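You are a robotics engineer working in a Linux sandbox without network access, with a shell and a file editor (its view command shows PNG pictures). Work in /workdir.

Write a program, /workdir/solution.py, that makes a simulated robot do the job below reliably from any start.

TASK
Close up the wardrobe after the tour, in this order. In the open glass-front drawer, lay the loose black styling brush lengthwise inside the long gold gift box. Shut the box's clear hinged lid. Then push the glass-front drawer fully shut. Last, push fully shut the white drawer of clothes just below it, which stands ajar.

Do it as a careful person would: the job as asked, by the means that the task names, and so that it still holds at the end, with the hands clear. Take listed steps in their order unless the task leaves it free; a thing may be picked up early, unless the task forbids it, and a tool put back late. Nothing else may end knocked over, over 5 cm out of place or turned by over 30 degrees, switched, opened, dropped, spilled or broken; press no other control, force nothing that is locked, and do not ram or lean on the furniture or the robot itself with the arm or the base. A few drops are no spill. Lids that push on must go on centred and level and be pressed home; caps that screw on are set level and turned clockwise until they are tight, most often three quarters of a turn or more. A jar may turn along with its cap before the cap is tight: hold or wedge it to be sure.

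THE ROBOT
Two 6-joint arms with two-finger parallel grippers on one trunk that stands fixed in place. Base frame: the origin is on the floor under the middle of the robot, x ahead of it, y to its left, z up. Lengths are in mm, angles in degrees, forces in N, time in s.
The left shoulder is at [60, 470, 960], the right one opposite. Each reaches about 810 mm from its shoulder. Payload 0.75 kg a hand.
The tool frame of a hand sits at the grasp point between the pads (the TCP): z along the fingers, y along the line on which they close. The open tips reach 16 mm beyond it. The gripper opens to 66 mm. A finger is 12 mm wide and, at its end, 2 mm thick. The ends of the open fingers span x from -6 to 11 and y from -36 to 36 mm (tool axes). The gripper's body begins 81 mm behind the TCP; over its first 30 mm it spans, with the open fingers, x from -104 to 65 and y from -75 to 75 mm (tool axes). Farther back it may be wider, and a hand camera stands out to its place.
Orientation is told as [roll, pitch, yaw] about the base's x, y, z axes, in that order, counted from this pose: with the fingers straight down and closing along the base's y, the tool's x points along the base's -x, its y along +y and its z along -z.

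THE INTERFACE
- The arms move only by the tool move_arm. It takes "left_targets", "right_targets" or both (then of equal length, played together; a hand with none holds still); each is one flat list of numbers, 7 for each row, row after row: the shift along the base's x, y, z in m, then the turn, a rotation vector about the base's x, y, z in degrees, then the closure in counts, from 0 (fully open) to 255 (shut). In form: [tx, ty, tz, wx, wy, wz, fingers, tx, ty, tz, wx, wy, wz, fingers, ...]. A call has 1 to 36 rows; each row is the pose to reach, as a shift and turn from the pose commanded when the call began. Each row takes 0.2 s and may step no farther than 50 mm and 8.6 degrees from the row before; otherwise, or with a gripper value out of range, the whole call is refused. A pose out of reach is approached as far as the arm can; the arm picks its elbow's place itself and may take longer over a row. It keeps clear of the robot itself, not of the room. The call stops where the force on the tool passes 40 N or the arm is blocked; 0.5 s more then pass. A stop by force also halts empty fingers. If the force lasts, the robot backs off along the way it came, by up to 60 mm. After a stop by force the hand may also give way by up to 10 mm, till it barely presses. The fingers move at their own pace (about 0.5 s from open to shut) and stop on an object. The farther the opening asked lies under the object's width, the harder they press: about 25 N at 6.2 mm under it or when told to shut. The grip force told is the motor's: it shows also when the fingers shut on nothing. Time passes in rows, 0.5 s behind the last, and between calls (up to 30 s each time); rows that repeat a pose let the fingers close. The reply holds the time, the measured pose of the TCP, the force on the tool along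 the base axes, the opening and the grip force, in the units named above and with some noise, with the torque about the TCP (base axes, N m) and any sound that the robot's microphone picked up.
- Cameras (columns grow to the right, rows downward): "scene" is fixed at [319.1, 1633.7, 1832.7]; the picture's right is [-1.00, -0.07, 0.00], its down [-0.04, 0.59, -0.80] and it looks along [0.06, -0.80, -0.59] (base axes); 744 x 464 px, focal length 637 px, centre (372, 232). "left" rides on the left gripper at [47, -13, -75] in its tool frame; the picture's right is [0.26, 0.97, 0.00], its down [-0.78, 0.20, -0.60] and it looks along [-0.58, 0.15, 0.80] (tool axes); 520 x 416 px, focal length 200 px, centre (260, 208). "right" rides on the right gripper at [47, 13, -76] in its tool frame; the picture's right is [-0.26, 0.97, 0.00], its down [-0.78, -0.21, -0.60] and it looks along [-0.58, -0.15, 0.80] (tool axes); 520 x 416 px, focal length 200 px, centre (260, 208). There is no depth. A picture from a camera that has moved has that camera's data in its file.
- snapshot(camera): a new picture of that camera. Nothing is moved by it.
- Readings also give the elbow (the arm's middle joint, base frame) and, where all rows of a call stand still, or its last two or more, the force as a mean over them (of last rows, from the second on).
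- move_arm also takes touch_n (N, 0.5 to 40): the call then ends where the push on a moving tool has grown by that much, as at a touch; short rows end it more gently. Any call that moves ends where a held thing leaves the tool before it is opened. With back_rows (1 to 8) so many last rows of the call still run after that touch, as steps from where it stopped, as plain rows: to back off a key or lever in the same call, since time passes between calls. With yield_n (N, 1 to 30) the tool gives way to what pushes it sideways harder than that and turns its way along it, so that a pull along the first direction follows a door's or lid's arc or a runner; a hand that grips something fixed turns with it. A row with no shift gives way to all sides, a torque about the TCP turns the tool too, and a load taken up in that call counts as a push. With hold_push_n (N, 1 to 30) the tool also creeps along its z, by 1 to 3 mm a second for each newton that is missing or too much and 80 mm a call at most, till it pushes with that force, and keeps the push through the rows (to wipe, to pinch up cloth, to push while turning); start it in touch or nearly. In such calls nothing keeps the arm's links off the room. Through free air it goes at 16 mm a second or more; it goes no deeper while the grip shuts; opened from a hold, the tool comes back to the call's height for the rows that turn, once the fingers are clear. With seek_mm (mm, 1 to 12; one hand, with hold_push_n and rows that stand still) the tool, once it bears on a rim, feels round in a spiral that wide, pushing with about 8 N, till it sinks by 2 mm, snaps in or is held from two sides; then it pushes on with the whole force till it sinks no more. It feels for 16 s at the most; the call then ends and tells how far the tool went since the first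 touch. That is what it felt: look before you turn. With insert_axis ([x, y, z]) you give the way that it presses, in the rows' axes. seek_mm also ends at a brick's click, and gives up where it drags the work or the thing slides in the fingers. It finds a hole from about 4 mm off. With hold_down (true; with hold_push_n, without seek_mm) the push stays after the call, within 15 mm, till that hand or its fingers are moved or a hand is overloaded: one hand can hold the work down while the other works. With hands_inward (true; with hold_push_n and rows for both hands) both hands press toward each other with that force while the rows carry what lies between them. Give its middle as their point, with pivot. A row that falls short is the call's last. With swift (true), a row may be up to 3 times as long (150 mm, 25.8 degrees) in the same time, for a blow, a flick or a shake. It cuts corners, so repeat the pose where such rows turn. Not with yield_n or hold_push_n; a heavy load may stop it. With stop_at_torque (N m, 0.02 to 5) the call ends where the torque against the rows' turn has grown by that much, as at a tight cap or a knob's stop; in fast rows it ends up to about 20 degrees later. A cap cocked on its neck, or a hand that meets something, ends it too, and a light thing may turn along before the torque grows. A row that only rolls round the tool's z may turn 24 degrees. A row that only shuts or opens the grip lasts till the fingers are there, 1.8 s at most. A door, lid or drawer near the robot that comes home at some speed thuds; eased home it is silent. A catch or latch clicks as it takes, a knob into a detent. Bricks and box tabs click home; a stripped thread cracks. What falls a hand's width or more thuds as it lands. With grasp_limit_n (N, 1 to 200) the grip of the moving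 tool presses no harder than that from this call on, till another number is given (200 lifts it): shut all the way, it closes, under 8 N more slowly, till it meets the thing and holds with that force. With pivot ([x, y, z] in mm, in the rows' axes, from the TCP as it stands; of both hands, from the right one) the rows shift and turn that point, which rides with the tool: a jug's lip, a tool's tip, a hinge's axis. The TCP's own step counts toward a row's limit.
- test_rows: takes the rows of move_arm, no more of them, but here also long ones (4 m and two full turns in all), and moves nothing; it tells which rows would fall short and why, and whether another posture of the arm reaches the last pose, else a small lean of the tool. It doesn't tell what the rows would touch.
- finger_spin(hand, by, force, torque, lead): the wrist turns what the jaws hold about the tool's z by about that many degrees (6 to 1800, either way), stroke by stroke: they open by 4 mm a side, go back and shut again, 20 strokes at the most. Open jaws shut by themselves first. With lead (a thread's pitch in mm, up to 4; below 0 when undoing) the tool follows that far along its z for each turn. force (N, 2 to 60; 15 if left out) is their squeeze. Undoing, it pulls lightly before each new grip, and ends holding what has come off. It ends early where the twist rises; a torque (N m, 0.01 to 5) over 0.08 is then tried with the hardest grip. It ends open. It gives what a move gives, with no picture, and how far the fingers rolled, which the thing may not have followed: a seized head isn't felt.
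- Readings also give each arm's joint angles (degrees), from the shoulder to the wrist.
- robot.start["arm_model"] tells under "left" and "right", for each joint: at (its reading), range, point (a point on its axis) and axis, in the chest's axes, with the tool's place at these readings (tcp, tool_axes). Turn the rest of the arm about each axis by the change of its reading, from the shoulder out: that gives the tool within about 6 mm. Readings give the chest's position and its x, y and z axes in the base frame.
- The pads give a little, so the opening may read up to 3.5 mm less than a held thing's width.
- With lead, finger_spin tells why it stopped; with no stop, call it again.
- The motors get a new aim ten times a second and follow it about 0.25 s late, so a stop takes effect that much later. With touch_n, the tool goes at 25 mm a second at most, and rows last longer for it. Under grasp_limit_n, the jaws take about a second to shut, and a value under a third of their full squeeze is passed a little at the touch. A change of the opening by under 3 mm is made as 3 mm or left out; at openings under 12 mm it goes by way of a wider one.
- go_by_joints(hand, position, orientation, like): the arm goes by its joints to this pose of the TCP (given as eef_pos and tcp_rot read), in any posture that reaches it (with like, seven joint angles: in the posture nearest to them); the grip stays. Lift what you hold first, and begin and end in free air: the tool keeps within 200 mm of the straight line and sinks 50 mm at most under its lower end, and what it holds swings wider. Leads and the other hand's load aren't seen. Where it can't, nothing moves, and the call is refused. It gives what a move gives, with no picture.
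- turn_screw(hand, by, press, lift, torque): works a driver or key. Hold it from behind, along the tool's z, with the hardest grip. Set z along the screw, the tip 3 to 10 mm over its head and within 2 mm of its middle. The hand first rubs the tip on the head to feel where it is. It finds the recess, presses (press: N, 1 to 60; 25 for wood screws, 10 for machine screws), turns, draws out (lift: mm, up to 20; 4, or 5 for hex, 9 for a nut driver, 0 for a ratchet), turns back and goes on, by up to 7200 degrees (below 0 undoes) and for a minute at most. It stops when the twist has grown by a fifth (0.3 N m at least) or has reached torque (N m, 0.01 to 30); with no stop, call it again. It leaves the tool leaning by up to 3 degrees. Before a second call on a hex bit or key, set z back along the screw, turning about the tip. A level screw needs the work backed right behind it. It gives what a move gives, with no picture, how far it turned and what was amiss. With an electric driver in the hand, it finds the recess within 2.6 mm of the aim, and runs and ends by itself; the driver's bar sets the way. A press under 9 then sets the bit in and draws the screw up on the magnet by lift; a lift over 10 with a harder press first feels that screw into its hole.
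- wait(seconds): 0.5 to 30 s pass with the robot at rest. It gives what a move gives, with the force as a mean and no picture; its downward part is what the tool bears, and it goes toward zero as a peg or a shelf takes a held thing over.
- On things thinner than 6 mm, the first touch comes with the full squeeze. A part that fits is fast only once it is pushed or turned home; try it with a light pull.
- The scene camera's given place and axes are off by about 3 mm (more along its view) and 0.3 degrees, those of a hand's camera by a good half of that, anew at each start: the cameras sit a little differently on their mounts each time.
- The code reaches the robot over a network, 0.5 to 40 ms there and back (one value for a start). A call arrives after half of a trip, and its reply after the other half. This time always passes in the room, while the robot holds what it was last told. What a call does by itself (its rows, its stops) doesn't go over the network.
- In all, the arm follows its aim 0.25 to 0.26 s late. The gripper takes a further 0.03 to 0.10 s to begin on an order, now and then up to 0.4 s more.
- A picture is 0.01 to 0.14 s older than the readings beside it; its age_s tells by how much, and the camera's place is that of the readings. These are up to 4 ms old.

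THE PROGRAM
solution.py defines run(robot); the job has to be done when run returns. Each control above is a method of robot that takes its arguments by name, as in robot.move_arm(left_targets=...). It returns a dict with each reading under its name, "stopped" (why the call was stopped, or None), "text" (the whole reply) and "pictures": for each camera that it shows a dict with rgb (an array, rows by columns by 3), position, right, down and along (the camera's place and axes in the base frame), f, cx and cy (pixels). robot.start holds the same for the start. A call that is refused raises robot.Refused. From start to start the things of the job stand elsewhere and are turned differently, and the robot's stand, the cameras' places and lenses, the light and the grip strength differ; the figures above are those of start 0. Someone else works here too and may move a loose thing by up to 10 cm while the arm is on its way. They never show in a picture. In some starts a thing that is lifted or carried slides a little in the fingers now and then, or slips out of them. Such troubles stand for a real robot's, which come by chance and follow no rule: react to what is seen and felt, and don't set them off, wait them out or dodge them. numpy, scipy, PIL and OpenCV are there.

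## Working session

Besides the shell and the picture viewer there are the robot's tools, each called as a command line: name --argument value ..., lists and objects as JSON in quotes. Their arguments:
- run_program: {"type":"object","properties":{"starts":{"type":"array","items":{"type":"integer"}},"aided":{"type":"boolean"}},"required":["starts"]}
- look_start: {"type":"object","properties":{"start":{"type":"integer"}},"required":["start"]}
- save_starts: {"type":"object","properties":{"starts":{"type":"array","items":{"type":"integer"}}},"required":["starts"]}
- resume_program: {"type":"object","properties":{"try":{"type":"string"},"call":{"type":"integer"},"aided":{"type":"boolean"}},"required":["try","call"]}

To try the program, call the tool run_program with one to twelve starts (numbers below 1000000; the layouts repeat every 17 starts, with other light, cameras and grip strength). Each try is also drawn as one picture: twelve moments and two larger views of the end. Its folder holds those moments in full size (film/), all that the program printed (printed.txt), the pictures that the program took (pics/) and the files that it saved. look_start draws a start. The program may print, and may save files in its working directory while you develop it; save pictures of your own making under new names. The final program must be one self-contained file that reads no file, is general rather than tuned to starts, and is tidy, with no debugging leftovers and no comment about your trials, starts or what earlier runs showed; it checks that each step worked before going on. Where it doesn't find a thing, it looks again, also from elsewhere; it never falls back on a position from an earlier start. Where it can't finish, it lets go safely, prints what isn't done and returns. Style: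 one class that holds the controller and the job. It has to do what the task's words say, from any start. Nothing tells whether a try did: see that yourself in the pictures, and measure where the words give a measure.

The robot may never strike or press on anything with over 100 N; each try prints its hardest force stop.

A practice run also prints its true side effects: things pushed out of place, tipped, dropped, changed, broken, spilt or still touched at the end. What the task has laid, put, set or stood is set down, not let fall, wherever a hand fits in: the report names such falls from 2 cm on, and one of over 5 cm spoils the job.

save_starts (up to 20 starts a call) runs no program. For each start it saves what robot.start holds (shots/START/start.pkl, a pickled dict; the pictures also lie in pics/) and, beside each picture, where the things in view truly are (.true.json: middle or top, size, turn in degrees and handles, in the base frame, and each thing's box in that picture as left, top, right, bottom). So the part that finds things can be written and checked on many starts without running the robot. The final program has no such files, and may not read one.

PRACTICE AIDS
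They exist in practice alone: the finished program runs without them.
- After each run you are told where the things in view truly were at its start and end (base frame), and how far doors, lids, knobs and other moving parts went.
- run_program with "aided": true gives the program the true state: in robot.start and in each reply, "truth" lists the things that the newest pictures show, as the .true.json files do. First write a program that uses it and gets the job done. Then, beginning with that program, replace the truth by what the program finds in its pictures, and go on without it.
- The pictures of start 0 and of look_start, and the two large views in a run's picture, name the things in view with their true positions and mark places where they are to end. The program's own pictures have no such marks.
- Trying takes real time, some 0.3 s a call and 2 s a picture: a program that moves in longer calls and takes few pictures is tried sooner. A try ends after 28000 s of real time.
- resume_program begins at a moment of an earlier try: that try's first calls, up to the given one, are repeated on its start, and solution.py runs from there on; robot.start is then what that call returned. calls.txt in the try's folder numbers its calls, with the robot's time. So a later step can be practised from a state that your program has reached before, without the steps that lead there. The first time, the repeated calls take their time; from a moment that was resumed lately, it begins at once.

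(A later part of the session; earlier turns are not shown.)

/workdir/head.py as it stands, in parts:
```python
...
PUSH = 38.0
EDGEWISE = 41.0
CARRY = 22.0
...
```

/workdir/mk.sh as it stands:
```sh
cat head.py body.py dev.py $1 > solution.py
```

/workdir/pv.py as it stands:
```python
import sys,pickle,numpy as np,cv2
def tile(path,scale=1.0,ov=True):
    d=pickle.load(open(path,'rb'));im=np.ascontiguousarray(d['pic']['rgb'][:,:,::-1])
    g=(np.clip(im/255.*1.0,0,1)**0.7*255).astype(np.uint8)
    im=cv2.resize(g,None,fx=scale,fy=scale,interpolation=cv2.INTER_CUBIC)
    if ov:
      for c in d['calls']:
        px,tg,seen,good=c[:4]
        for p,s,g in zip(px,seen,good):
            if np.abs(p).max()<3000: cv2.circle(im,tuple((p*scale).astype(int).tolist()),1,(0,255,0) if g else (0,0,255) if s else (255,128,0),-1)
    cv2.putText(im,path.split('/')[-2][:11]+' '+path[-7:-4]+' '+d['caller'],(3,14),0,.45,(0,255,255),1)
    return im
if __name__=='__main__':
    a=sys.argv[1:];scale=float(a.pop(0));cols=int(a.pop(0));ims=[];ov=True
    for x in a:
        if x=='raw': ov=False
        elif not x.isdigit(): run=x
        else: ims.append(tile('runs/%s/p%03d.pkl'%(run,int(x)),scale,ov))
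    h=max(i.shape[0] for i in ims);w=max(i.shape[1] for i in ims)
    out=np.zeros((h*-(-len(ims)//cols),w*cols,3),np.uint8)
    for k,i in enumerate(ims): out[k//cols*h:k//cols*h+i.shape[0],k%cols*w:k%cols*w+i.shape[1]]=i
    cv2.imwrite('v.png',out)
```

```bash
cd /workdir && sed -n 480,960p body.py
```

```text
        self.box, score = self.search(view, BOX_EDGES, frame((100, -250, RIM)), (70, 300), range(-9, 10, 3))
        self.brush, _ = self.search(view, BRUSH_EDGES, frame((105, self.box[1, 3] + 400, BRUSH_Z)), (80, 250), range(0, 360, 6))
        self.anchor()
        return score > 0.25 and 48 < self.box[0, 3] < 155

    def anchor(self):
        """Slides the drawer's frame along the glass, so that the box stands in the drawer's corner."""
        along = frame((0, self.box[1, 3] - BOX_CORNER_V, 0))
        self.drawer, self.box, self.brush = self.drawer @ along, inv(along) @ self.box, inv(along) @ self.brush

    def find_drawer(self):
        for camera in ('scene', 'right', 'left'):
            if self.survey(camera) and self.view_box('left'):
                return self.anchor()
        raise Unfinished('the drawer with the gift box was not found')

    def box_hand(self):
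        return 'left' if (self.drawer @ self.box)[1, 3] > 0 else 'right'

    def within_reach(self, hand, pose):
        """A pose, tilted about the tool's point toward the hand's shoulder as far as reaching it takes."""
        for tilt in range(0, 41, 4):
            tilted = stepped(pose, np.array([0, 0, 0, -SIDE[hand] * tilt, 0, 0]))
            if self.reaches(hand, tilted, stretch=MAX_STRETCH - 15):
                break
        return tilted

    def view_box(self, hand):
        """Looks along the box with an empty hand, from other places too if need be. Returns the view, or None."""
        self.take_turn(hand)
        self.opening[hand] = OPEN
        side = SIDE[hand]
        for place in ((0, 25 * side, 125), (15, 70, 160), (-15, 0, 150)):
            self.travel(hand, self.within_reach(hand, frame(carry(self.box, place), x=-28 * side, z=90 * side) @ DOWN), within=10)
            view = self.look(hand)
            if self.see_box(hand, view) and view['with_glass']:
                if hand == 'left':
                    self.offset_at_box = self.offset[hand]
                return view
        return None

    def find_box(self, hand):
        view = self.view_box(hand)
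        if view is None:
            raise Unfinished('the gift box was not found')
        return view

    def approach(self, hand, aim, see, rises):
        """Comes down on an aim by stages, looking at each. False if the thing is lost from view or has moved."""
        for rise in rises:
            goal = aim()
            arrived = self.settle(hand, raised(goal, rise), within=1.5 + rise / 35, speed=50 + rise / 2.5)
            if not see() or not arrived:
                return False
            moved = step_between(goal, aim())
            if norm(moved[:2]) > 8 + rise / 3 or abs(moved[5]) > 12:
                return False
        goal = raised(aim(), rise)
        return self.distance(hand, goal) < 2 + rise / 12 or self.settle(hand, goal, speed=50)

    def box_shift(self):
        """How far the box has to go for the hand's width to fit both between it and the glass and behind it."""
        return np.clip(self.box[0, 3], *BOX_ROOM) - self.box[0, 3]

    def slide_box(self):
        """Slides the box away from the glass or toward it, with the open fingers against the inside of its wall."""
        hand = self.box_hand()
        if hand != 'left':
            self.find_box(hand)
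        need = self.box_shift()
        way = np.sign(need)

        def inside():
            return self.within_reach(hand, self.box @ frame((25 * way, 0, 7), y=-6 * way) @ DOWN)

        def see():
            return self.see_box(hand, self.look(hand), (60, 10))

        if abs(need) > 4 and self.approach(hand, inside, see, (125, 35)) and self.settle(hand, inside(), speed=50):
            need = way * np.clip(way * self.box_shift() + 10, min(abs(need), 15), abs(need))
            pushed = frame((12 * way + 1.05 * need, 0, 0)) @ inside()
            self.move(hand, pushed, speed=25)
            self.note('after push')  # DEV
            self.move(hand, *(frame((-8 * way, 0, rise)) @ pushed for rise in (0, 40)), speed=60)
            self.box = frame((need, 0, 0)) @ self.box

    def make_room(self):
        for _ in range(5):
            if abs(self.box_shift()) < 8:
                return
            self.slide_box()
            self.find_box('left')
        raise Unfinished('the gift box could not be slid to where the hand fits into it')

    # ---------------------------------------------------------------- the brush

    @staticmethod
    def grasp(end, tilt, lean, place=BRUSH_HEAD):
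        """Tool pose on the brush; with end 1 the hand's camera is on the handle's side."""
        return frame(place, z=90 * end, y=lean, x=-tilt) @ frame(z=90) @ DOWN @ frame((-2, 0, -7))

    def laying_pose(self, held):
        """Tool pose that has the held brush level and lengthwise in the middle of the box, just over its floor."""
        end = 1 if held[0, 0] > 0 else -1
        along = held[:3, 0] * -end
        across = np.array([0.0, 1, 0]) - along * along[1]
        across *= -1 / norm(across)
        axes = np.eye(4)
        axes[:3] = np.c_[across, along, np.cross(across, along), held[:3, 3]]
        return self.box @ frame((0, 0, BOX_FLOOR + BRUSH_HALF_HEIGHT + 11), y=-3) @ inv(axes)

    def can_lay(self, held, stretch=MAX_STRETCH):
        pose = self.laying_pose(held)
        return self.reaches('left', pose, raised(pose, 100), stretch=stretch)

    def best_grasp(self, brush, grasps, least):
        """The first of the (cost, grasp) pairs, cheapest and roomiest first, that the left arm can do."""
        rated = []
        for cost, grasp in grasps:
            room = self.clearance(brush @ grasp)
            if room >= least:
                rated.append((cost + 2 * max(0, 20 - room) + 25 * ((brush @ grasp)[1, 0] > 0), grasp))
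        for _, grasp in sorted(rated, key=lambda pair: pair[0]):
            if self.reaches('left', brush @ grasp, at_height(brush @ grasp, TRAVEL_HEIGHT)):
                return grasp
        return None

    def direct_grasps(self):
        """Grasps with which the brush can go into the box, with their costs."""
        for stretch in (MAX_STRETCH, MAX_STRETCH + 12):
            ways = [(end, tilt) for end in (1, -1) for tilt in range(20, 41 if end == 1 else 36, 5)
                    if self.can_lay(inv(self.grasp(end, tilt, 0)), stretch)]
            if ways:
                break
        return [(abs(tilt - 28) + abs(lean), self.grasp(end, tilt, lean)) for end, tilt in ways for lean in range(-9, 10, 3)]

    def other_grasps(self):
        """Grasps that serve to move the brush to a better place."""
        return [(abs(lean) + abs(tilt - 15) / 3, self.grasp(end, tilt, lean))
                for end in (1, -1) for tilt in range(-30, 31, 6) for lean in range(-15, 16, 5)]

    def reach_for(self, grasp, opening=OPEN):
        """Brings the left hand to a pose on the brush, first sighting it between the fingers. False if it isn't there."""
        hand, aside = 'left', frame((0, -130 * (self.brush @ grasp)[2, 1], 0))

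        def aim():
            return self.brush @ grasp

        def see():
            return self.see_brush(self.look(hand)) and self.clearance(aim(), opening) > 0

        self.opening[hand] = OPEN
        self.travel(hand, at_height(aim() @ aside, TRAVEL_HEIGHT), within=15)
        if not self.approach(hand, lambda: aim() @ aside, see, [130]):
            return False
        self.opening[hand] = opening
        self.move(hand, raised(aim(), 110))
        if self.tumbled:
            return self.approach(hand, aim, see, [45]) and self.settle(hand, aim(), speed=40)
        return self.approach(hand, aim, see, [45, 0])

    def pick(self, grasp):
        """Takes the brush up, gripping by degrees so that it doesn't roll. False if it has to be looked for again."""
        hand = 'left'
        if not self.reach_for(grasp):
            return False
        self.held = inv(self.tool(hand)) @ self.brush
        self.note('before grip')  # DEV
        for force in (6, 200):
            self.grip(0, grasp_limit_n=force)
        height = BRUSH_Z + CARRY if self.brush_free() else RIM + 38
        self.move(hand, raised(self.tool(hand), max(CARRY, height - carry(self.brush, BRUSH_OUTLINE)[:, 2].min())), speed=80)
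        self.note('lifted')  # DEV
        self.see_held()
        return True

    def plan_push(self):
        """Poses astride the brush, at the start and the end of one fingertip's push, and the opening for them."""
        way = 1 if (MIDDLE - carry(self.brush, BRUSH_HEAD)[0]) * self.brush[0, 1] > 0 else -1
        place, openings = (BESIDE_HEAD, [OPEN]) if self.tumbled else (BESIDE_NECK, [OPEN, 48, 37])
        plans = []
        for end, tilt, lean, opening in itertools.product((1, -1), range(-24, 25, 12), range(-30, 31, 5), openings):
            if carry(self.brush, place)[2] - opening * abs(np.sin(np.radians(lean))) < FLOOR + 1:
                continue
            stroke = [self.grasp(end, tilt, lean * share, place * (1, -way, 1) + (0, way * by, 0))
                      @ frame((0, -way * end * opening / 2, -9)) for by, share in ((0, 1), (PUSH, 0.35))]
            poses = [self.brush @ pose for pose in stroke]
            room = min(self.clearance(pose, opening) for pose in poses)
            cost = abs(lean) + abs(tilt - 12) / 2 + 5 * max(0, 18 - room) + 25 * (poses[0][1, 0] > 0)
            plans.append((cost, room, poses, stroke, opening))
        for _, room, poses, stroke, opening in sorted(plans, key=lambda plan: plan[0]):
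            if room > 0 and self.reaches('left', *poses, at_height(poses[0], TRAVEL_HEIGHT)):
                return *stroke, opening
        raise Unfinished('the hand does not fit round the brush')

    def push_clear(self):
        """Pushes the brush toward the middle of the drawer, for want of room to grasp it as it lies."""
        start, end, opening = self.plan_push()
        self.note('plan', 'push', start, opening)  # DEV
        if not self.reach_for(start, opening):
            return False
        back = self.brush @ stepped(end, step_between(end, start) / 7)
        self.move('left', self.brush @ end, back, speed=30)
        self.note('pushed')  # DEV
        self.move('left', raised(self.tool('left'), 60), speed=60)
        return True

    def bring(self, goal):
        """Carries the brush to a pose, keeping low unless it has to be swung round above the glass."""
        hand, now, offset = 'left', self.tool('left'), self.offset['left']
        halfway = inv(self.drawer) @ self.forward(hand, (self.joints(hand) + self.posture(hand, goal)) / 2)[0]
        if abs(step_between(now, halfway)[5]) + abs(step_between(halfway, goal)[5]) > 95:
            self.travel(hand, at_height(goal, TRAVEL_HEIGHT), within=25)
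            self.offset[hand] = offset
        self.move(hand, at_height(goal, max(goal[2, 3], self.tool(hand)[2, 3])), goal, speed=110)
        self.see_held()

    def release(self, opening, rise):
        self.brush, self.held = self.tool('left') @ self.held, None
        self.grip(opening)
        self.note('released')  # DEV
        self.move('left', raised(self.tool('left'), rise), speed=rise)

    def free_spot(self, rolled):
        """A place on the drawer's floor where the held brush can be laid, and from which it can be taken into the box."""
        grasp, direct, spots = inv(self.held), self.direct_grasps(), []
        for u, v, yaw in itertools.product((75, 92, 100, 108, 116, 128), (-20, 20, 60, 100), (-90, 90)):
            level = frame((u, v, TUMBLED_Z if self.tumbled else BRUSH_Z), z=yaw)
            useful = all(self.best_grasp(frame((off, 0, 0)) @ level, direct, 12) is not None for off in (-4, 4))
            for roll in range(-30, 31, 10):
                spot = raised(level @ frame(x=roll), abs(roll) / 6 + abs(rolled) / 6)
                way = step_between(self.tool('left'), spot @ grasp)
                cost = (1000 * (not self.reaches('left', spot @ grasp)) + 100 * (not useful and not rolled)
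                        + max(0, 18 - self.clearance(spot @ grasp)) ** 2 + (roll - rolled) ** 2 / 10
                        + abs(u - MIDDLE) / 2 + abs(way[5]) / 3 + abs(way[1]) / 20)
                spots.append((cost, spot))
        return min(spots, key=lambda entry: entry[0])[1]

    def put_aside(self, rolled=0):
        spot = self.free_spot(rolled)
        self.bring(raised(spot @ inv(self.held), CARRY))
        self.settle('left', raised(spot @ inv(self.held), 3), within=3, speed=50)
        self.release(OPEN, 90)

    def brush_free(self):
        """Whether the brush, as last seen, is down on the floor and clear of the box."""
        _, v, z = carry(self.brush, BRUSH_OUTLINE).T
        return v.min() > self.box[1, 3] + 135 and z.max() < RIM

    def find_brush(self):
        for v in (max(self.brush[1, 3], -280), 60, -120, -280, 220):
            self.opening['left'] = OPEN
            self.travel('left', self.within_reach('left', frame((110, v, TRAVEL_HEIGHT), x=-28, z=90) @ DOWN), within=15)
            if self.spot_brush(self.look('left'), v):
                return
        raise Unfinished('the brush was not found')

    def fetch_brush(self):
        """Ends with the brush in the left hand, held so that it can go into the box."""
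        misses, rolls = 0, itertools.cycle((30, -30))
        for _ in range(12):
            if misses % 2 == 0:
                if self.brush_free():
                    self.make_room()
                self.find_brush()
            grasp = self.best_grasp(self.brush, self.direct_grasps(), 12)
            regrasp = grasp is None or abs(self.box_shift()) > 10
            if regrasp:
                grasp = self.best_grasp(self.brush, self.other_grasps(), 9 if self.brush_free() else 3)
            if grasp is not None: self.note('plan', not regrasp, grasp, OPEN)  # DEV
            done = self.push_clear() if grasp is None else self.pick(grasp)
            misses = 0 if done else misses + 1
            if self.held is None:
                continue
            if self.reading['left_width'] < EDGEWISE:
                self.put_aside(next(rolls))
            elif regrasp or not self.can_lay(self.held, MAX_STRETCH + 22):
                self.put_aside()
            else:
                return
        raise Unfinished('the brush could not be picked up')

    def lay_brush(self):
        """Lowers the held brush into the box and lets go. Puts it aside if that can't be done as things stand."""
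        hand, before = 'left', frame((np.clip(100 - self.box[0, 3], -25, 5), 245, 0))

        def aim():
            return self.laying_pose(self.held)

        def see():
            return self.see_box(hand, self.see_held(stripe_only=True), (20, 4)) and abs(self.box_shift()) < 14

        self.bring(before @ raised(aim(), -5))
        self.offset[hand] = self.offset_at_box
        if self.move(hand, before @ raised(aim(), 60), speed=100):
            self.move(hand, raised(aim(), 60), speed=120)
        if self.approach(hand, aim, see, (47, 25, 0)):
            self.note('lay')  # DEV
            self.release(self.reading[hand + '_width'] + 7, 55)
        else:
            self.note('lay failed')  # DEV
            self.move(hand, at_height(self.tool(hand), 810), speed=80)
            self.put_aside()

    def stow_brush(self):
        for _ in range(7):
            with contextlib.suppress(Slipped):
                self.fetch_brush()
                self.lay_brush()
            if self.brush_seated(self.find_box('left')):
                return
        raise Unfinished('the brush could not be laid in the box')

    # ---------------------------------------------------------------- the lid

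    def lid_path(self, hand):
        """Tool poses whose fingertips come down behind the lid and follow it round until it lies on the box."""
        side, tip = SIDE[hand], frame((-5, 0, -16))
        angles = np.radians(np.linspace(LID_OPEN, 8, 10))
        back = HINGE + (20 - LID * np.cos(angles[0]), 0, LID * np.sin(angles[0]) - 20)
        points = [back + (0, 0, 60), back]
        for angle in angles:
            radius, under = (LID, 18) if angle > np.pi / 2 else (80, 0)
            points.append(HINGE + (-radius * np.cos(angle), 0, radius * np.sin(angle) - under))
        plans = []
        for nearer in (0, 25, 50):
            box = self.box @ frame((0, side * nearer, 0))
            last = self.within_reach(hand, box @ frame(points[-1], y=12) @ DOWN @ tip) @ inv(tip)
            for yaw, lean, tilt in itertools.product(range(-90, 91, 30), (0, 8, -8), range(0, 41, 5)):
                first = box @ frame(back, x=-side * tilt, y=lean, z=side * yaw) @ DOWN
                turn = step_between(first, last)[3:]
                path = [stepped(first, np.r_[carry(box, point) - first[:3, 3], turn * share]) @ tip
                        for point, share in zip(points, np.clip(np.linspace(-0.4, 1.3, len(points)), 0, 1))]
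                room = min(self.clearance(pose, 0, OBSTACLES[WALLS]) for pose in path[1:6])
                plans.append((tilt / 2 + abs(yaw - 45) / 5 + abs(lean - 3) + nearer / 5 + 2 * max(0, 45 - room), room, path))
        for _, room, path in sorted(plans, key=lambda plan: plan[0]):
            if room > 12 and self.reaches(hand, *path[:5], stretch=MAX_STRETCH - 12):
                return path
        raise Unfinished('the hand cannot get behind the lid')

    def press_lid(self, hand):
        """Presses harder and harder on the lid until its catch clicks."""
        for force in (8, 15, 22, 29):
            self.send(hand, [np.zeros(6)] * 7, hold_push_n=force)
            self.note('pressed %d' % force)  # DEV
            if self.clicked:
                return

    def shut_lid(self):
        hand = self.box_hand()
        self.clicked = False
        for _ in range(3):
            self.find_box(hand)
            path = self.lid_path(hand)
            self.opening[hand] = 0
            self.move(hand, at_height(path[0], 880), speed=80)
            if self.settle(hand, path[1], within=4, speed=70) and self.move(hand, *path[2:], speed=60):
                self.note('arc')  # DEV
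                self.press_lid(hand)
            self.move(hand, raised(self.tool(hand), 60), speed=80)
            if self.clicked:
                return
        raise Unfinished('the lid did not click shut')

    # ---------------------------------------------------------------- the drawers

    def shoulder(self):
        return carry(inv(self.drawer), self.chains['left']['points'][1])

    @staticmethod
    def fingertip_at(u, v, z, lean, roll=0):
        """The shut fingers' tip at a point, leaning from the vertical toward the wardrobe."""
        return frame((u, v, z), y=-lean) @ DOWN @ frame(z=roll) @ frame((0, 0, -16))

    def tip(self):
        return carry(self.tool('left'), (0, 0, 16))

    def push_to(self, pose_at, u, speed):
        """Pushes on to u, starting anew after each stop by force as long as that gains way."""
        for _ in range(30):
            before = self.tip()[0]
            done = self.move('left', pose_at(u), speed=speed)
            self.note('push')  # DEV
            if done or self.tip()[0] - before < 1.5:
                return done
        return False

    def push_home(self, pose_at, front, home):
        """Pushes a drawer until it yields no more, and draws back. Returns how far in that is, or None if not home."""
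        for _ in range(2):
            self.settle('left', pose_at(front - 35), within=5)
            self.push_to(pose_at, front + 10, speed=40)
            self.push_to(pose_at, CABINET - 35, speed=55)
            stalled = not self.push_to(pose_at, CABINET + 50, speed=13)
            front = self.tip()[0]
            self.move('left', frame((-35, 0, 0)) @ self.tool('left'), speed=60)
            if stalled and front > home - 22:
                return front
        return None

    def shut_glass_drawer(self):
        """Pushes with upright fingers while the glass is near the robot, and then with the hand laid level."""
        hand = 'left'
        self.take_turn(hand)
        self.opening[hand] = 0
        shoulder = self.shoulder()
        halfway = shoulder[0] + 385

        def upright(u):
            return self.fingertip_at(u, shoulder[1] - 260, GLASS_TOP - 24, 10)

        def level(u):
            return self.fingertip_at(u, shoulder[1], GLASS_TOP - 35, 65, 90)

        expected = 0
        for _ in range(6):
            self.travel(hand, raised(upright(expected - 25), 50))
            front = self.see_glass()
            if front is None:
                expected = max(expected - 80, 0) if expected else 30
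            elif front > halfway - 25:
                break
            elif self.settle(hand, raised(upright(front - 22), 45), within=3) and self.settle(hand, upright(front - 22), within=3, speed=50):
                self.push_to(upright, front + 15, speed=40)
                self.push_to(upright, halfway, speed=60)
                expected = self.tip()[0]
                self.move(hand, upright(expected - 25))
        else:
            raise Unfinished('the glass-front drawer did not move in')
        self.move(hand, raised(upright(halfway - 50), 110))
        self.swing(hand, raised(level(min(front, halfway) - 45), 120))
        self.flush = self.push_home(level, min(front, halfway), CABINET - 8)
        if self.flush is None:
            raise Unfinished('the glass-front drawer sticks')

    def shut_low_drawer(self):
        hand, v = 'left', self.shoulder()[1]
        for z, lean in zip(np.linspace(602, 618, 7), np.linspace(54, 48, 7)):
            if self.reaches(hand, self.fingertip_at(CABINET, v, z, lean, 90), bend=-1):
                break

        def low(u):
            return self.fingertip_at(u, v, z, lean, 90)

        front = self.flush - LOW_DRAWER_AJAR
        self.move(hand, at_height(low(front - 35), 780))
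        if self.push_home(low, front, self.flush) is None:
            raise Unfinished('the white drawer sticks')
        self.move(hand, low(front - 35), at_height(low(front - 35), 850))

    # ---------------------------------------------------------------- the job

    def let_go(self):
        """Lays down what is held and lifts both hands clear."""
        if self.held is not None:
            with contextlib.suppress(Slipped):
                self.put_aside()
        for hand in REST:
            if self.tool(hand)[2, 3] < TRAVEL_HEIGHT:
                self.move(hand, at_height(self.tool(hand), TRAVEL_HEIGHT), speed=60)

    def run(self):
        steps = [(self.find_drawer, 'finding the drawer'),
                 (self.stow_brush, 'laying the brush in the gift box'),
                 (self.shut_lid, "shutting the box's lid"),
                 (self.shut_glass_drawer, 'shutting the glass-front drawer'),
                 (self.shut_low_drawer, 'shutting the white drawer')]
        for done, (step, _) in enumerate(steps):
            try:
                step()
            except (Unfinished, self.robot.Refused) as trouble:
                print('Stopped: %s. Not done: %s.' % (trouble, ', '.join(name for _, name in steps[done:])))
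                with contextlib.suppress(self.robot.Refused):
                    self.let_go()
                return


def run(robot):
    WardrobeJob(robot).run()
```

```bash
cd /workdir && cat dev.py; for f in x4.py x5.py x6.py hl.sh tl.sh lg.sh sm.sh; do echo "--- $f"; cat $f; done; ls runs | tail -12
```

```text
import pickle, traceback
def six(T): return np.r_[T[:3,3],rotvec(T)].round(1).tolist()
def xyy(T): return [*T[:2,3].round(1).tolist(),round(float(yaw_of(T)),1)]
LOG=[]
def log(*a): LOG.append(' '.join(str(x) for x in a))
class Dev(WardrobeJob):
    n=0;T={};pend=None;fmax=0;TD=None
    def __init__(s,robot):
        super().__init__(robot);s.upd(robot.start);snap=robot.snapshot
        class R:
            start=robot.start;Refused=robot.Refused
            def __getattr__(_,k): return getattr(robot,k)
            def snapshot(_,camera):
                rep=snap(camera=camera);s.upd(rep);s.pic=dict(rep['pictures'][camera]);return rep
        s.robot=R();s.keys={l.split(':')[0] for l in robot.start['text'].split('\n')}
    def upd(s,rep):
        for t in rep.get('truth') or []: s.T[t['name']]=t
        if s.TD is None and 'glass-front drawer' in s.T:
            t=s.T['glass-front drawer'];o=np.array(t['handles'][0]);c=np.array(t['centre']);a=np.degrees(np.arctan2(*(c-o)[1::-1]));o[2]=0;s.TD=frame(o,z=a)@frame((2,0,0))
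    def true(s):
        if s.TD is None: return None,None
        b=s.T['gift box'];r=s.T.get('styling brush')
        return inv(s.TD)@frame([*b['centre'][:2],RIM],z=b['yaw']%180-90),r and inv(s.TD)@frame(r['centre'],z=r['yaw'])
    def send(s,hand,steps,**o):
        ok=super().send(hand,steps,**o);r=s.reading;s.h=hand
        extra=[l[:110] for l in r['text'].split('\n') if l.startswith('heard') or 'out of reach' in l]
        if not ok or extra: log('  !!',r['time'],hand,r[hand+'_eef_pos'],r[hand+'_contact_force'],(r['stopped'] or '').replace('the force on the tool','')[11:62],extra)
        return ok
    def look(s,cam,*a,**k):
        v=super().look(cam,*a,**k);s.n+=1;s.cur=dict(n=s.n,cam=cam,pic=s.pic,reading={k:x for k,x in s.reading.items() if k not in('pictures','truth','arm_model')},T=dict(s.T),TD=s.TD,calls=[],
          state=dict(drawer=s.drawer,box=s.box,brush=s.brush,held=s.held,offset=dict(s.offset),offset_at_box=s.offset_at_box,askew=s.askew,tumbled=s.tumbled,brush_edges=s.brush_edges),caller=traceback.extract_stack()[-2].name)
        s.save();return v
    def save(s): pickle.dump(s.cur,open('p%03d.pkl'%s.cur['n'],'wb'))
    def search(s,*a,**k):
        r=super().search(*a,**k);s.sc=r[1];return r
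    def find_glass(s,*a,**k):
        r=super().find_glass(*a,**k);s.gc=r[1];return r
    def fit(s,view,edges,*a,**k):
        r=super().fit(view,edges,*a,**k);s.sh=s.share(r[2]);s.cur['calls'].append(view['dbg']);s.save();return r
    def locate(s,hand,view,edges,*a,**k):
        s.sh=s.gc=0;r=super().locate(hand,view,edges,*a,**k);isbox=edges is BOX_EDGES;t=s.true()[0 if isbox else 1]
        log('%3d'%s.n,hand[0],'box' if isbox else 'brush','z%d'%s.tool(hand)[2,3],'sc %.2f gl %.3f sh %.2f'%(s.sc,s.gc,s.sh),r is not None and xyy(r),'true',t is not None and xyy(t),'off',s.offset[hand].round(1).tolist(),'ends %d'%np.nansum(view['good'][52:]) if isbox and r is not None else ('z %.0f p %.0f r %.0f tz %.0f t%s'%(r[2,3],-np.degrees(np.arcsin(r[2,0])),np.degrees(np.arcsin(r[2,1])),t[2,3] if t is not None else 0,s.T.get('styling brush',{}).get('tilt')) if (s.askew or s.tumbled) and r is not None else ''))
        return r
    def see_held(s,*a,**k):
        hand='left';s.sh=0;old=s.held;r=super().see_held(*a,**k)
        log('%3d'%s.n,'held sh %.2f'%s.sh,'w',s.reading[hand+'_width'],r is not None and six(inv(old)@s.held));return r
    def note(s,tag,*a):
        h=getattr(s,'h','left');r=s.reading
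        if tag=='plan':
            g=a[1];log('PLAN direct',a[0],'end',np.sign(g[0,0]),'x %.0f tilt %.0f lean %.0f room %.0f'%(g[0,3],np.degrees(np.arcsin(g[0,2]))*np.sign(g[0,0]),np.degrees(np.arcsin(g[2,1])),s.clearance(s.brush@g,a[2])));return
        if tag=='lie': log('LIE %.2f %.2f'%a);return
        if tag=='seated': log('SEATED sh %.2f'%a[0],a[1].round(0).tolist());return
        if tag=='glass': log('GLASS',a[0] is not None and xyy(a[0]),'%.3f'%a[1],'tip',s.tip().round().tolist(),'now',s.T.get('glass-front drawer',{}).get('now'));return
        msg=''
        if s.TD is not None:
            s.robot.snapshot(camera='scene');b,br=s.true()
            if tag in('push','home'): msg='glass %s low %s'%(s.T['glass-front drawer']['now'],s.T.get('sweater drawer',{}).get('now'))
            else: msg='box %s t%s lid %s brush %s t%s'%(xyy(b),s.T['gift box']['tilt'],s.T['gift box lid']['now'],br is not None and [*xyy(br),br[2,3].item()],s.T.get('styling brush',{}).get('tilt'))
        log('  >',tag,r['time'],s.tool(h)[:3,3].round(1).tolist(),'F',r[h+'_contact_force'],'w',r[h+'_width'],'q',[round(r[h+'_joint angles'][i]) for i in (1,4,5)],msg)
def run(robot):
    j=Dev(robot)
    try: j.run()
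    except Exception: log(traceback.format_exc()[-600:])
    open('log.txt','w').write('\n'.join(LOG))
    print('\n'.join(l[:150] for l in LOG if l.startswith(('PLAN','Trace')) or 'Error' in l or 'Unfinished' in l)[-500:])
--- x4.py

class Drop(Dev):
    left=3
    def move(s,hand,*goals,speed=150,**o):
        if speed==120 and s.left and s.held is not None:
            if not hasattr(s,'rng'): s.rng=np.random.default_rng(int(abs(s.drawer[:2,3].sum())*1000))
            s.left-=1;now=s.tool(hand);st=step_between(now,goals[0]);f=s.rng.uniform(0.1,0.9)
            super().move(hand,stepped(now,st*f),speed=120)
            s.opening[hand]=62;super().move(hand,stepped(now,st*(f+0.1)),speed=60);s.grip(hand,0);s.note('DROPPED %.2f'%f)
            return False
        return super().move(hand,*goals,speed=speed,**o)
    def shut_lid(s): raise Unfinished('end of test')
Dev=Drop
--- x5.py

def run(robot):
    j=Dev(robot);h='left';rng=np.random.default_rng(int(abs(sum(robot.start['left_contact_force']))*1000))
    def p(tag):
        j.robot.snapshot(camera='left');t=j.T['styling brush'];log('=====',tag);print(tag,np.round(xyy(j.true()[1])).astype(int),t['tilt'],end=' ')
    def side():
        for _ in range(3):
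            g=j.best_grasp(j.brush,[(abs(t-10)+rng.uniform(0,20),j.grasp(e,t,l,(26,0,7))) for e in(1,-1) for t in range(-30,31,6) for l in (-25,25)],-3)
            if g is None: print('noside',end=' ');return
            if j.reach_for(g,42):
                j.grip(0,grasp_limit_n=200);T=j.tool(h);j.move(h,raised(T,20),raised(T,3),speed=100);j.grip(42);j.move(h,raised(T,60))
            j.find_brush()
            if j.T['styling brush']['tilt']>30: return
    def shove():
        b=j.brush;way=rng.choice([-1,-1,1]);x=rng.uniform(-35,-10)
        c=carry(b,(x,0,0));goal=rng.uniform(36,56) if way<0 else rng.uniform(128,148)
        def P(u): return frame((u,c[1],697),y=8 if way<0 else 10,x=-15,z=90)@DOWN@frame((0,0,-16))
        j.opening[h]=0;j.travel(h,raised(P(c[0]-way*42),50));j.settle(h,P(c[0]-way*42),speed=40);j.settle(h,P(goal-way*32),speed=40);j.move(h,P(goal-way*45),raised(P(goal-way*45),60))
    try:
        j.find_drawer()
        for k in range(7):
            n=len(LOG)
            for _ in range(3):
                try: j.fetch_brush();j.put_aside();break
                except Slipped: log('PLAN SLIP')
            print('->',' | '.join(l.replace('PLAN direct ','').replace('.0','').replace('False end','').replace('True end','D').replace('tilt ','t').replace('lean ','l').replace('room ','r') if l[:4]=='PLAN' else 'stroke' for l in LOG[n:] if l[:4]=='PLAN' or 'stroked' in l))
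            if k==6: break
            j.find_brush()
            if k in(2,4):
                with contextlib.suppress(Slipped): side()
                p('side')
            else: shove();p('shove')
    except Exception as e: print(repr(e));log(traceback.format_exc()[-600:])
    open('log.txt','w').write('\n'.join(LOG))
--- x6.py

class Short(Dev):
    def shut_glass_drawer(s): raise Unfinished('end of test')
Dev=Short
--- hl.sh
n=$1; shift
for r in "$@"; do sh lg.sh $r | sed -E 's/box \[[^]]*\] t[0-9]+ lid [0-9.]+ //; s/ q \[[^]]*\]//; s/ off \[[^]]*\]//' | grep -vE "^(  File|    [a-z]|Trace)" | head -$n | cut -c1-150; done
--- tl.sh
n=$1; shift
for r in "$@"; do sh lg.sh $r | tac | sed '/=====/q' | tac | sed -E 's/box \[[^]]*\] t[0-9]+ lid [0-9.]+ //; s/ q \[[^]]*\]//' | grep -vE "^(  File|    [a-z]|Trace)" | head -$n | cut -c1-150; done
--- lg.sh
for r in "$@"; do echo == $r; sed 's/, / /g; s/\.0\b//g; s/left hand out of reach approached as far as the arm can/OOR/; s/passed its limit at/LIM/' runs/$r/log.txt | cut -c1-175; done
--- sm.sh
for d in runs/$1_start*; do r=${d#runs/}; echo "== $r"; sh lg.sh $r | grep -E "$2" | cut -c1-${3:-175}; done
028_start42
028_start44
029_start30
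029_start36
029_start42
029_start44
030_start30
030_start36
030_start42
030_start44
031_start36
032_start36
```

```bash
cd /workdir && sh hl.sh 60 032_start36
```

```text
== 032_start36
  2 l box z877 sc 0.78 gl 0.053 sh 0.89 [95.6 -344.8 -0.9] true [95 -332.3 -0.2] ends 17
LIE 0.43 0.45
  3 l brush z889 sc 0.72 gl 0.056 sh 0.68 [60.4 104.2 98.7] true [56.4 133.2 94.8] z 696 p -0 r -0 tz 708 t67
PLAN direct push end -1 x -36 tilt -12 lean 15 room 16
  4 l brush z845 sc 0.71 gl 0.027 sh 0.46 [58 108.4 100.1] true [56.4 133.2 94.8] z 696 p 0 r 0 tz 708 t67
  5 l brush z767 sc 0.66 gl 0.001 sh 0.50 [57.9 108.4 99.6] true [56.4 133.2 94.8] z 696 p -0 r -0 tz 708 t67
  > pushed 120.6 [99.1 75.8 724.6] F [-5.8 4.9 4.5] w 65.5 brush [75.6 134.5 100.8 710] t58
LIE 0.44 0.45
  6 l brush z891 sc 0.80 gl 0.059 sh 0.61 [70.5 105.5 103.1] true [75.6 134.5 100.8] z 696 p -0 r -0 tz 710 t58
PLAN direct True end 1 x -27 tilt 40 lean -3 room 13
  7 l brush z833 sc 0.78 gl 0.029 sh 0.66 [70 109.9 104] true [75.6 134.5 100.8] z 696 p -0 r -0 tz 710 t58
  8 l brush z747 sc 0.91 gl 0.000 sh 0.70 [72.1 116.6 105.4] true [75.6 134.5 100.8] z 696 p 1 r 0 tz 710 t58
  > before grip 142.5 [79.3 90.5 707.6] F [-9.4 7.2 7.5] w 65.5 brush [75.6 134.5 100.8 710] t58
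  > lifted 147.2 [77.3 91.3 731.5] F [9.3 -7.6 -12.9] w 43.3 brush [70.7 135.9 101.8 735] t60
  9 held sh 0.62 w 43.3 [-1.1 1.5 3.7 -1.5 3.2 0.5]
 10 held sh 0.49 w 43.3 [0.6 -2.3 -1.9 2.3 -1.3 0.2]
 11 held sh 0.00 w 43.3 [0 0 -0 0 0 0]
 11 l box z789 sc 0.36 gl 0.000 sh 0.87 [95.9 -334 -0.9] true [95 -332.3 -0.2] ends 2
 12 held sh 0.00 w 43.2 [0 0 -0 0 0 0]
 12 l box z768 sc 0.37 gl 0.000 sh 0.97 [96.1 -334 -1.1] true [95 -332.3 -0.2] ends 4
 13 held sh 0.00 w 43.2 [0 0 -0 0 0 0]
 13 l box z744 sc 0.37 gl 0.000 sh 0.94 [96.3 -334.2 -1.1] true [95 -332.3 -0.2] ends 5
  > lay 165.6 [98.7 -307.7 745] F [-6.3 6.9 -3.7] w 43.2 brush [97.2 -330.5 -92.2 746] t58
  > released 166.8 [99.1 -308.3 746.1] F [-1.4 0.1 -5.9] w 50.2 brush [97.1 -331.5 -92.2 730] t58
 14 l box z873 sc 0.84 gl 0.058 sh 0.97 [94.3 -340.3 -0.1] true [95 -332.3 -0.2] ends 20
SEATED sh 0.46 [[35 113 -24] [3 -82 -24]]
LIE 0.55 0.53
 15 l brush z882 sc 0.54 gl 0.058 sh 0.42 [108.6 -352.5 -92.9] true [97.1 -331.5 -92.2] z 734 p -14 r 1 tz 730 t58
```

```bash
cd /workdir && grep -h "> lifted" runs/0[12][0-9]_start*/log.txt runs/03*_start*/log.txt | sed -E 's/.* w ([0-9.]+) .* t([0-9]+)$/\2 \1/' | sort -n | uniq -c | awk '{printf "%s:t%s,w%s  ", $1,$2,$3} END {print ""}'
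```

```text
1:t0,w0.0  1:t0,w50.3  1:t0,w50.5  3:t0,w50.7  2:t0,w50.9  1:t0,w51.0  2:t0,w51.3  1:t0,w51.4  3:t0,w51.6  3:t0,w51.7  1:t0,w51.8  1:t0,w52.0  5:t0,w52.1  2:t0,w52.2  4:t0,w52.3  2:t0,w52.4  1:t0,w52.6  1:t0,w52.7  3:t0,w52.8  2:t0,w52.9  1:t0,w53.1  2:t0,w53.2  3:t0,w53.5  1:t0,w53.6  1:t0,w53.8  1:t0,w53.9  2:t0,w54.0  2:t0,w54.1  1:t1,w24.8  1:t1,w50.2  1:t1,w50.5  1:t1,w50.6  1:t1,w50.9  1:t1,w51.1  1:t1,w51.2  1:t1,w51.3  1:t1,w51.6  2:t1,w51.7  5:t1,w51.8  1:t1,w51.9  1:t1,w52.0  4:t1,w52.2  4:t1,w52.3  2:t1,w52.4  3:t1,w52.5  3:t1,w52.6  3:t1,w52.7  5:t1,w52.8  1:t1,w52.9  1:t1,w53.0  1:t1,w53.2  2:t1,w53.3  1:t1,w53.4  4:t1,w53.5  2:t1,w53.6  2:t1,w53.7  2:t1,w53.8  2:t1,w53.9  3:t1,w54.0  3:t1,w54.1  1:t1,w54.5  1:t2,w52.4  1:t3,w52.7  1:t4,w50.4  1:t4,w53.7  1:t11,w23.0  1:t20,w51.8  1:t24,w51.5  1:t60,w43.3  
```

```bash
cd /workdir && python pv.py 1.0 3 032_start36 6 9 14 15 && echo ok; cat runs/032_start36/printed.txt | head
```

```text
ok
Stopped: the hand does not fit round the brush. Not done: laying the brush in the gift box, shutting the box's lid, shutting the glass-front drawer, shutting the white drawer.
PLAN direct push end -1.0 x -36 tilt -12 lean 15 room 16
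PLAN direct True end 1.0 x -27 tilt 40 lean -3 room 13
```

View /workdir/v.png

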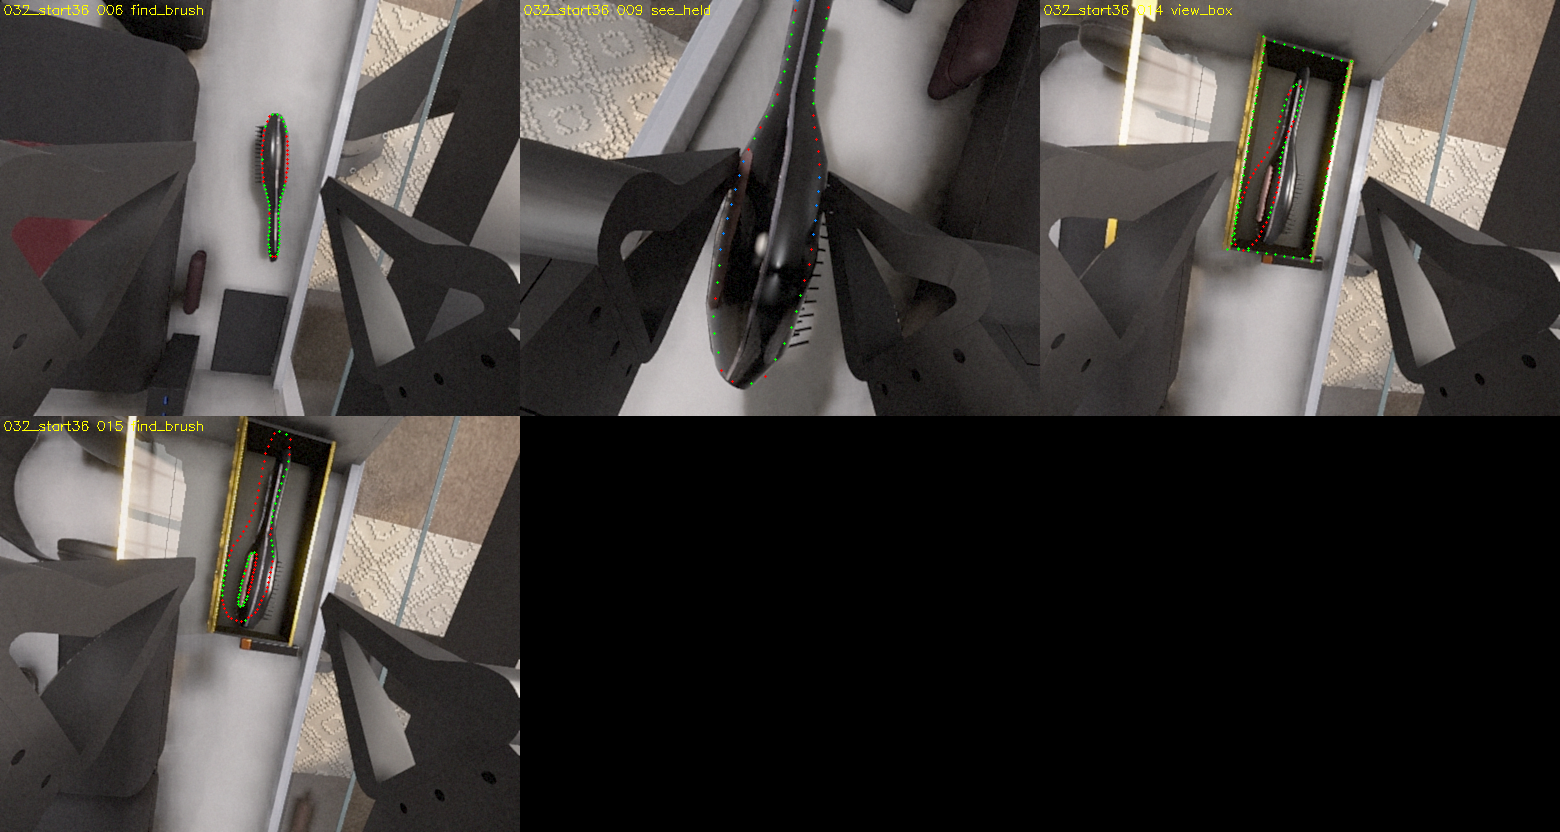

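```bash
cd /workdir && sed -i 's/^EDGEWISE = 41.0/EDGEWISE = 47.0/' head.py && sed -i 's/s.grip(hand,0)/s.grip(0)/' x4.py && sh mk.sh x6.py && python -c "import ast;ast.parse(open('solution.py').read())"
```

```text
(no output)
```

resume_program --try "024_start36" --call 75 --aided true

```text
start 36: the program ran to its end; ended at 436 s after 272 calls; force stops 1, the hardest at 44 N; side effects: none; picture: runs/033_start36/film.png
truly, at the start (base frame, mm): styling brush middle [335.0, 258.0, 705.0], turned 132.0 degrees; gift box middle [356.0, -124.0, 717.0], turned -85.0 degrees; gift box lid middle [419.0, -119.0, 794.0], turned to 110.0 degrees (shut 0.0, open 130.0); glass-front drawer middle [544.0, 228.0, 709.0], slid to 360.0 (shut 0.0, open 420.0); mascara tube middle [346.0, 3.0, 694.0], turned -84.0 degrees; headphones middle [618.0, -112.0, 722.0], turned -85.0 degrees; battery case middle [514.0, 90.0, 728.0], turned -84.0 degrees; rolled socks middle [692.0, 292.0, 905.0], turned -84.0 degrees; rolled belt middle [718.0, 113.0, 899.0], turned -85.0 degrees; microphone case middle [528.0, 437.0, 781.0], turned -81.0 degrees
truly, at the end (base frame, mm): styling brush middle [367.0, 252.0, 710.0], turned 96.0 degrees; gift box middle [388.0, -120.0, 717.0], turned -85.0 degrees; gift box lid middle [466.0, -115.0, 786.0], turned to 130.0 degrees (shut 0.0, open 130.0); glass-front drawer middle [544.0, 228.0, 709.0], slid to 359.9 (shut 0.0, open 420.0); sweater drawer middle [775.0, 249.0, 523.0], slid to 90.0 (shut 0.0, open 420.0); battery case middle [514.0, 90.0, 728.0], turned -84.0 degrees; microphone case middle [528.0, 437.0, 781.0], turned -81.0 degrees; mascara tube middle [347.0, 3.0, 694.0], turned -84.0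 degrees; memory card case middle [397.0, 496.0, 708.0], turned -85.0 degrees; rolled socks middle [692.0, 292.0, 905.0], turned -84.0 degrees; rolled socks middle [682.0, 401.0, 905.0], turned -91.0 degrees; ring light case middle [597.0, 449.0, 723.0], turned -85.0 degrees; rolled belt middle [718.0, 113.0, 899.0], turned -85.0 degrees; camera middle [676.0, 140.0, 730.0], turned -75.0 degrees; filter wallet middle [295.0, 580.0, 689.0], turned -85.0 degrees; rolled socks middle [672.0, 511.0, 905.0], turned -98.0 degrees
truly, parts that move: gift box lid turns from 0 (shut) to 130 (open) degrees: 110 at the start, 110 to 130 on the way, 130 at the end; glass-front drawer slides from 0 (shut) to 420 (open) mm: 360 at the start, 359.9 to 360 on the way, 359.9 at the end; sweater drawer slides from 0 (shut) to 420 (open) mm: 90 at the start, 90 to 90 on the way, 90 at the end
Stopped: the brush could not be picked up. Not done: laying the brush in the gift box, shutting the box's lid, shutting the glass-front drawer, shutting the white drawer.
rect False end -1.0 x -19 tilt -0 lean -10 room 11
PLAN direct True end 1.0 x -26 tilt 25 lean 3 room 14
PLAN direct False end -1.0 x -16 tilt 24 lean -5 room 13
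PLAN direct False end -1.0 x -18 tilt 12 lean 10 room 10
PLAN direct False end -1.0 x -18 tilt 12 lean -5 room 12
PLAN direct True end 1.0 x -26 tilt 30 lean -0 room 13
PLAN direct False end -1.0 x -17 tilt 18 lean -0 room 12
PLAN direct False end -1.0 x -17 tilt 18 lean -0 room 12
PLAN direct False end -1.0 x -18 tilt 12 lean 5 room 13
```

```bash
cd /workdir && sh hl.sh 200 033_start36 | grep -E "PLAN|lifted|released|before|!!"
```

```text
PLAN direct push end -1 x -36 tilt -12 lean 15 room 16
PLAN direct True end 1 x -26 tilt 30 lean -6 room 12
  > before grip 144.6 [75.9 91 707.9] F [-9.1 6.4 6] w 65.5 brush [74.6 134.6 98.8 710] t58
  > lifted 149.3 [76.3 90 732] F [10.8 -7.6 -12] w 36.1 brush [71.6 134.8 103.8 736] t78
  > released 154.2 [80.4 73.1 717.7] F [-9.6 6.9 7.2] w 66 brush [87.2 118.3 89.8 710] t58
PLAN direct True end 1 x -26 tilt 30 lean -6 room 12
  > before grip 181.3 [80.8 72.5 707.4] F [-9.7 8.2 5.6] w 66 brush [86.2 118.4 89.8 710] t58
  > lifted 186.9 [78.5 74.6 733.2] F [9.8 -9.7 -11.7] w 35.9 brush [80.4 121 93.8 739] t78
  > released 191.8 [110.1 73.9 722] F [0.9 -0.7 4.7] w 65.9 brush [132.4 118.2 86.8 710] t58
PLAN direct False end -1 x -19 tilt -0 lean -10 room 11
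  > before grip 215.2 [130.2 75.8 708.9] F [9.6 -3.6 -0.6] w 65 brush [132.4 118.2 86.8 710] t58
  > lifted 219.8 [125.3 77.7 732.3] F [9.7 -5.4 -12.8] w 44.7 brush [123.6 121 88.8 733] t66
  > released 224.9 [104 80.9 716.3] F [6 -2.4 3] w 65.7 brush [100 126.2 89.8 710] t58
PLAN direct True end 1 x -26 tilt 25 lean 3 room 14
  !! 247.1 left [356.9 312.1 704.7] [1.3 -3.6 2.9] row 1 (left hand):  LIM 44 N (the r []
  > before grip 247.9 [103.3 72.5 711.3] F [-10.8 5.8 21] w 66 brush [100 126.2 89.8 710] t58
  > lifted 253.8 [102.3 73.4 730.8] F [9.6 -8 -12.5] w 33.9 brush [100.2 128.2 91.8 731] t87
  > released 258.4 [116.7 72 723.5] F [-7.2 7.5 6.5] w 65.9 brush [124.1 127 91.8 708] t64
PLAN direct False end -1 x -16 tilt 24 lean -5 room 13
  > before grip 280.2 [124.3 87.3 708.4] F [-0.9 -0.5 -8] w 65.9 brush [123.2 127.1 91.8 708] t67
  > lifted 284.8 [122.3 87.9 733] F [10.6 -3.2 -12.7] w 44.9 brush [120.3 128.4 90.8 732] t67
  > released 290.1 [84.3 82.3 718.4] F [-9 2 8] w 65.7 brush [80.4 121 84.8 710] t58
PLAN direct False end -1 x -18 tilt 12 lean 10 room 10
  > before grip 305.1 [75.6 78.3 708.2] F [-4.5 2.4 -8.4] w 65.7 brush [80.4 121 84.8 710] t58
  > lifted 310.4 [74.8 78.8 733.8] F [9.8 -4 -13.3] w 36.4 brush [78.6 123.1 86.8 733] t76
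  > released 315.9 [118.4 -42.6 723.1] F [-3.2 3.5 3.9] w 66 brush [124.4 -1.6 90.8 708] t67
PLAN direct False end -1 x -18 tilt 12 lean -5 room 12
  > before grip 330.8 [123.3 -41.9 709.9] F [-6.7 5.2 5.8] w 66 brush [124.4 -1.6 90.8 708] t67
  > lifted 335.7 [119.4 -39.4 732.2] F [9.8 -7.6 -12.6] w 44.3 brush [119.7 1.9 89.8 731] t67
  > released 340.5 [107.9 -4.6 720.7] F [-11 5.9 4.4] w 66 brush [105.1 39.4 84.8 708] t67
PLAN direct True end 1 x -26 tilt 30 lean -0 room 13
  > before grip 359.9 [101.1 -10.8 706.9] F [-9.7 10 7.9] w 66 brush [105.1 39.4 84.8 708] t67
  > lifted 365 [98.1 -9.2 729.5] F [10.3 -11.4 -12.5] w 34.8 brush [100.3 42.8 84.8 734] t82
  > released 369.6 [112.4 -19.8 719.9] F [-8.6 10.6 4.8] w 65.8 brush [121.2 29.8 89.8 709] t63
PLAN direct False end -1 x -17 tilt 18 lean -0 room 12
PLAN direct False end -1 x -17 tilt 18 lean -0 room 12
  > before grip 397.7 [119.6 -11.2 709.4] F [5.2 -6.5 16.9] w 66 brush [119.3 31 89.8 708] t67
  > lifted 404.3 [117.3 -3.2 727.2] F [9.7 -5.9 -13.8] w 33.8 brush [116 38.4 87.8 729] t86
  > released 409.8 [78.6 11.1 713.5] F [3.8 -2.9 2.2] w 65.8 brush [88 51 83.8 710] t58
PLAN direct False end -1 x -18 tilt 12 lean 5 room 13
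  > before grip 423.1 [83.4 11 708.9] F [-8.2 4.8 7.9] w 65.8 brush [88 51 83.8 710] t58
  > lifted 427.7 [82 13.5 731.8] F [10.6 -4.8 -13] w 43.8 brush [86.3 54.1 85.8 733] t60
  > released 432.4 [101.7 1.3 719.1] F [-9.5 6 6.7] w 65.8 brush [108.1 40.1 90.8 710] t58
```

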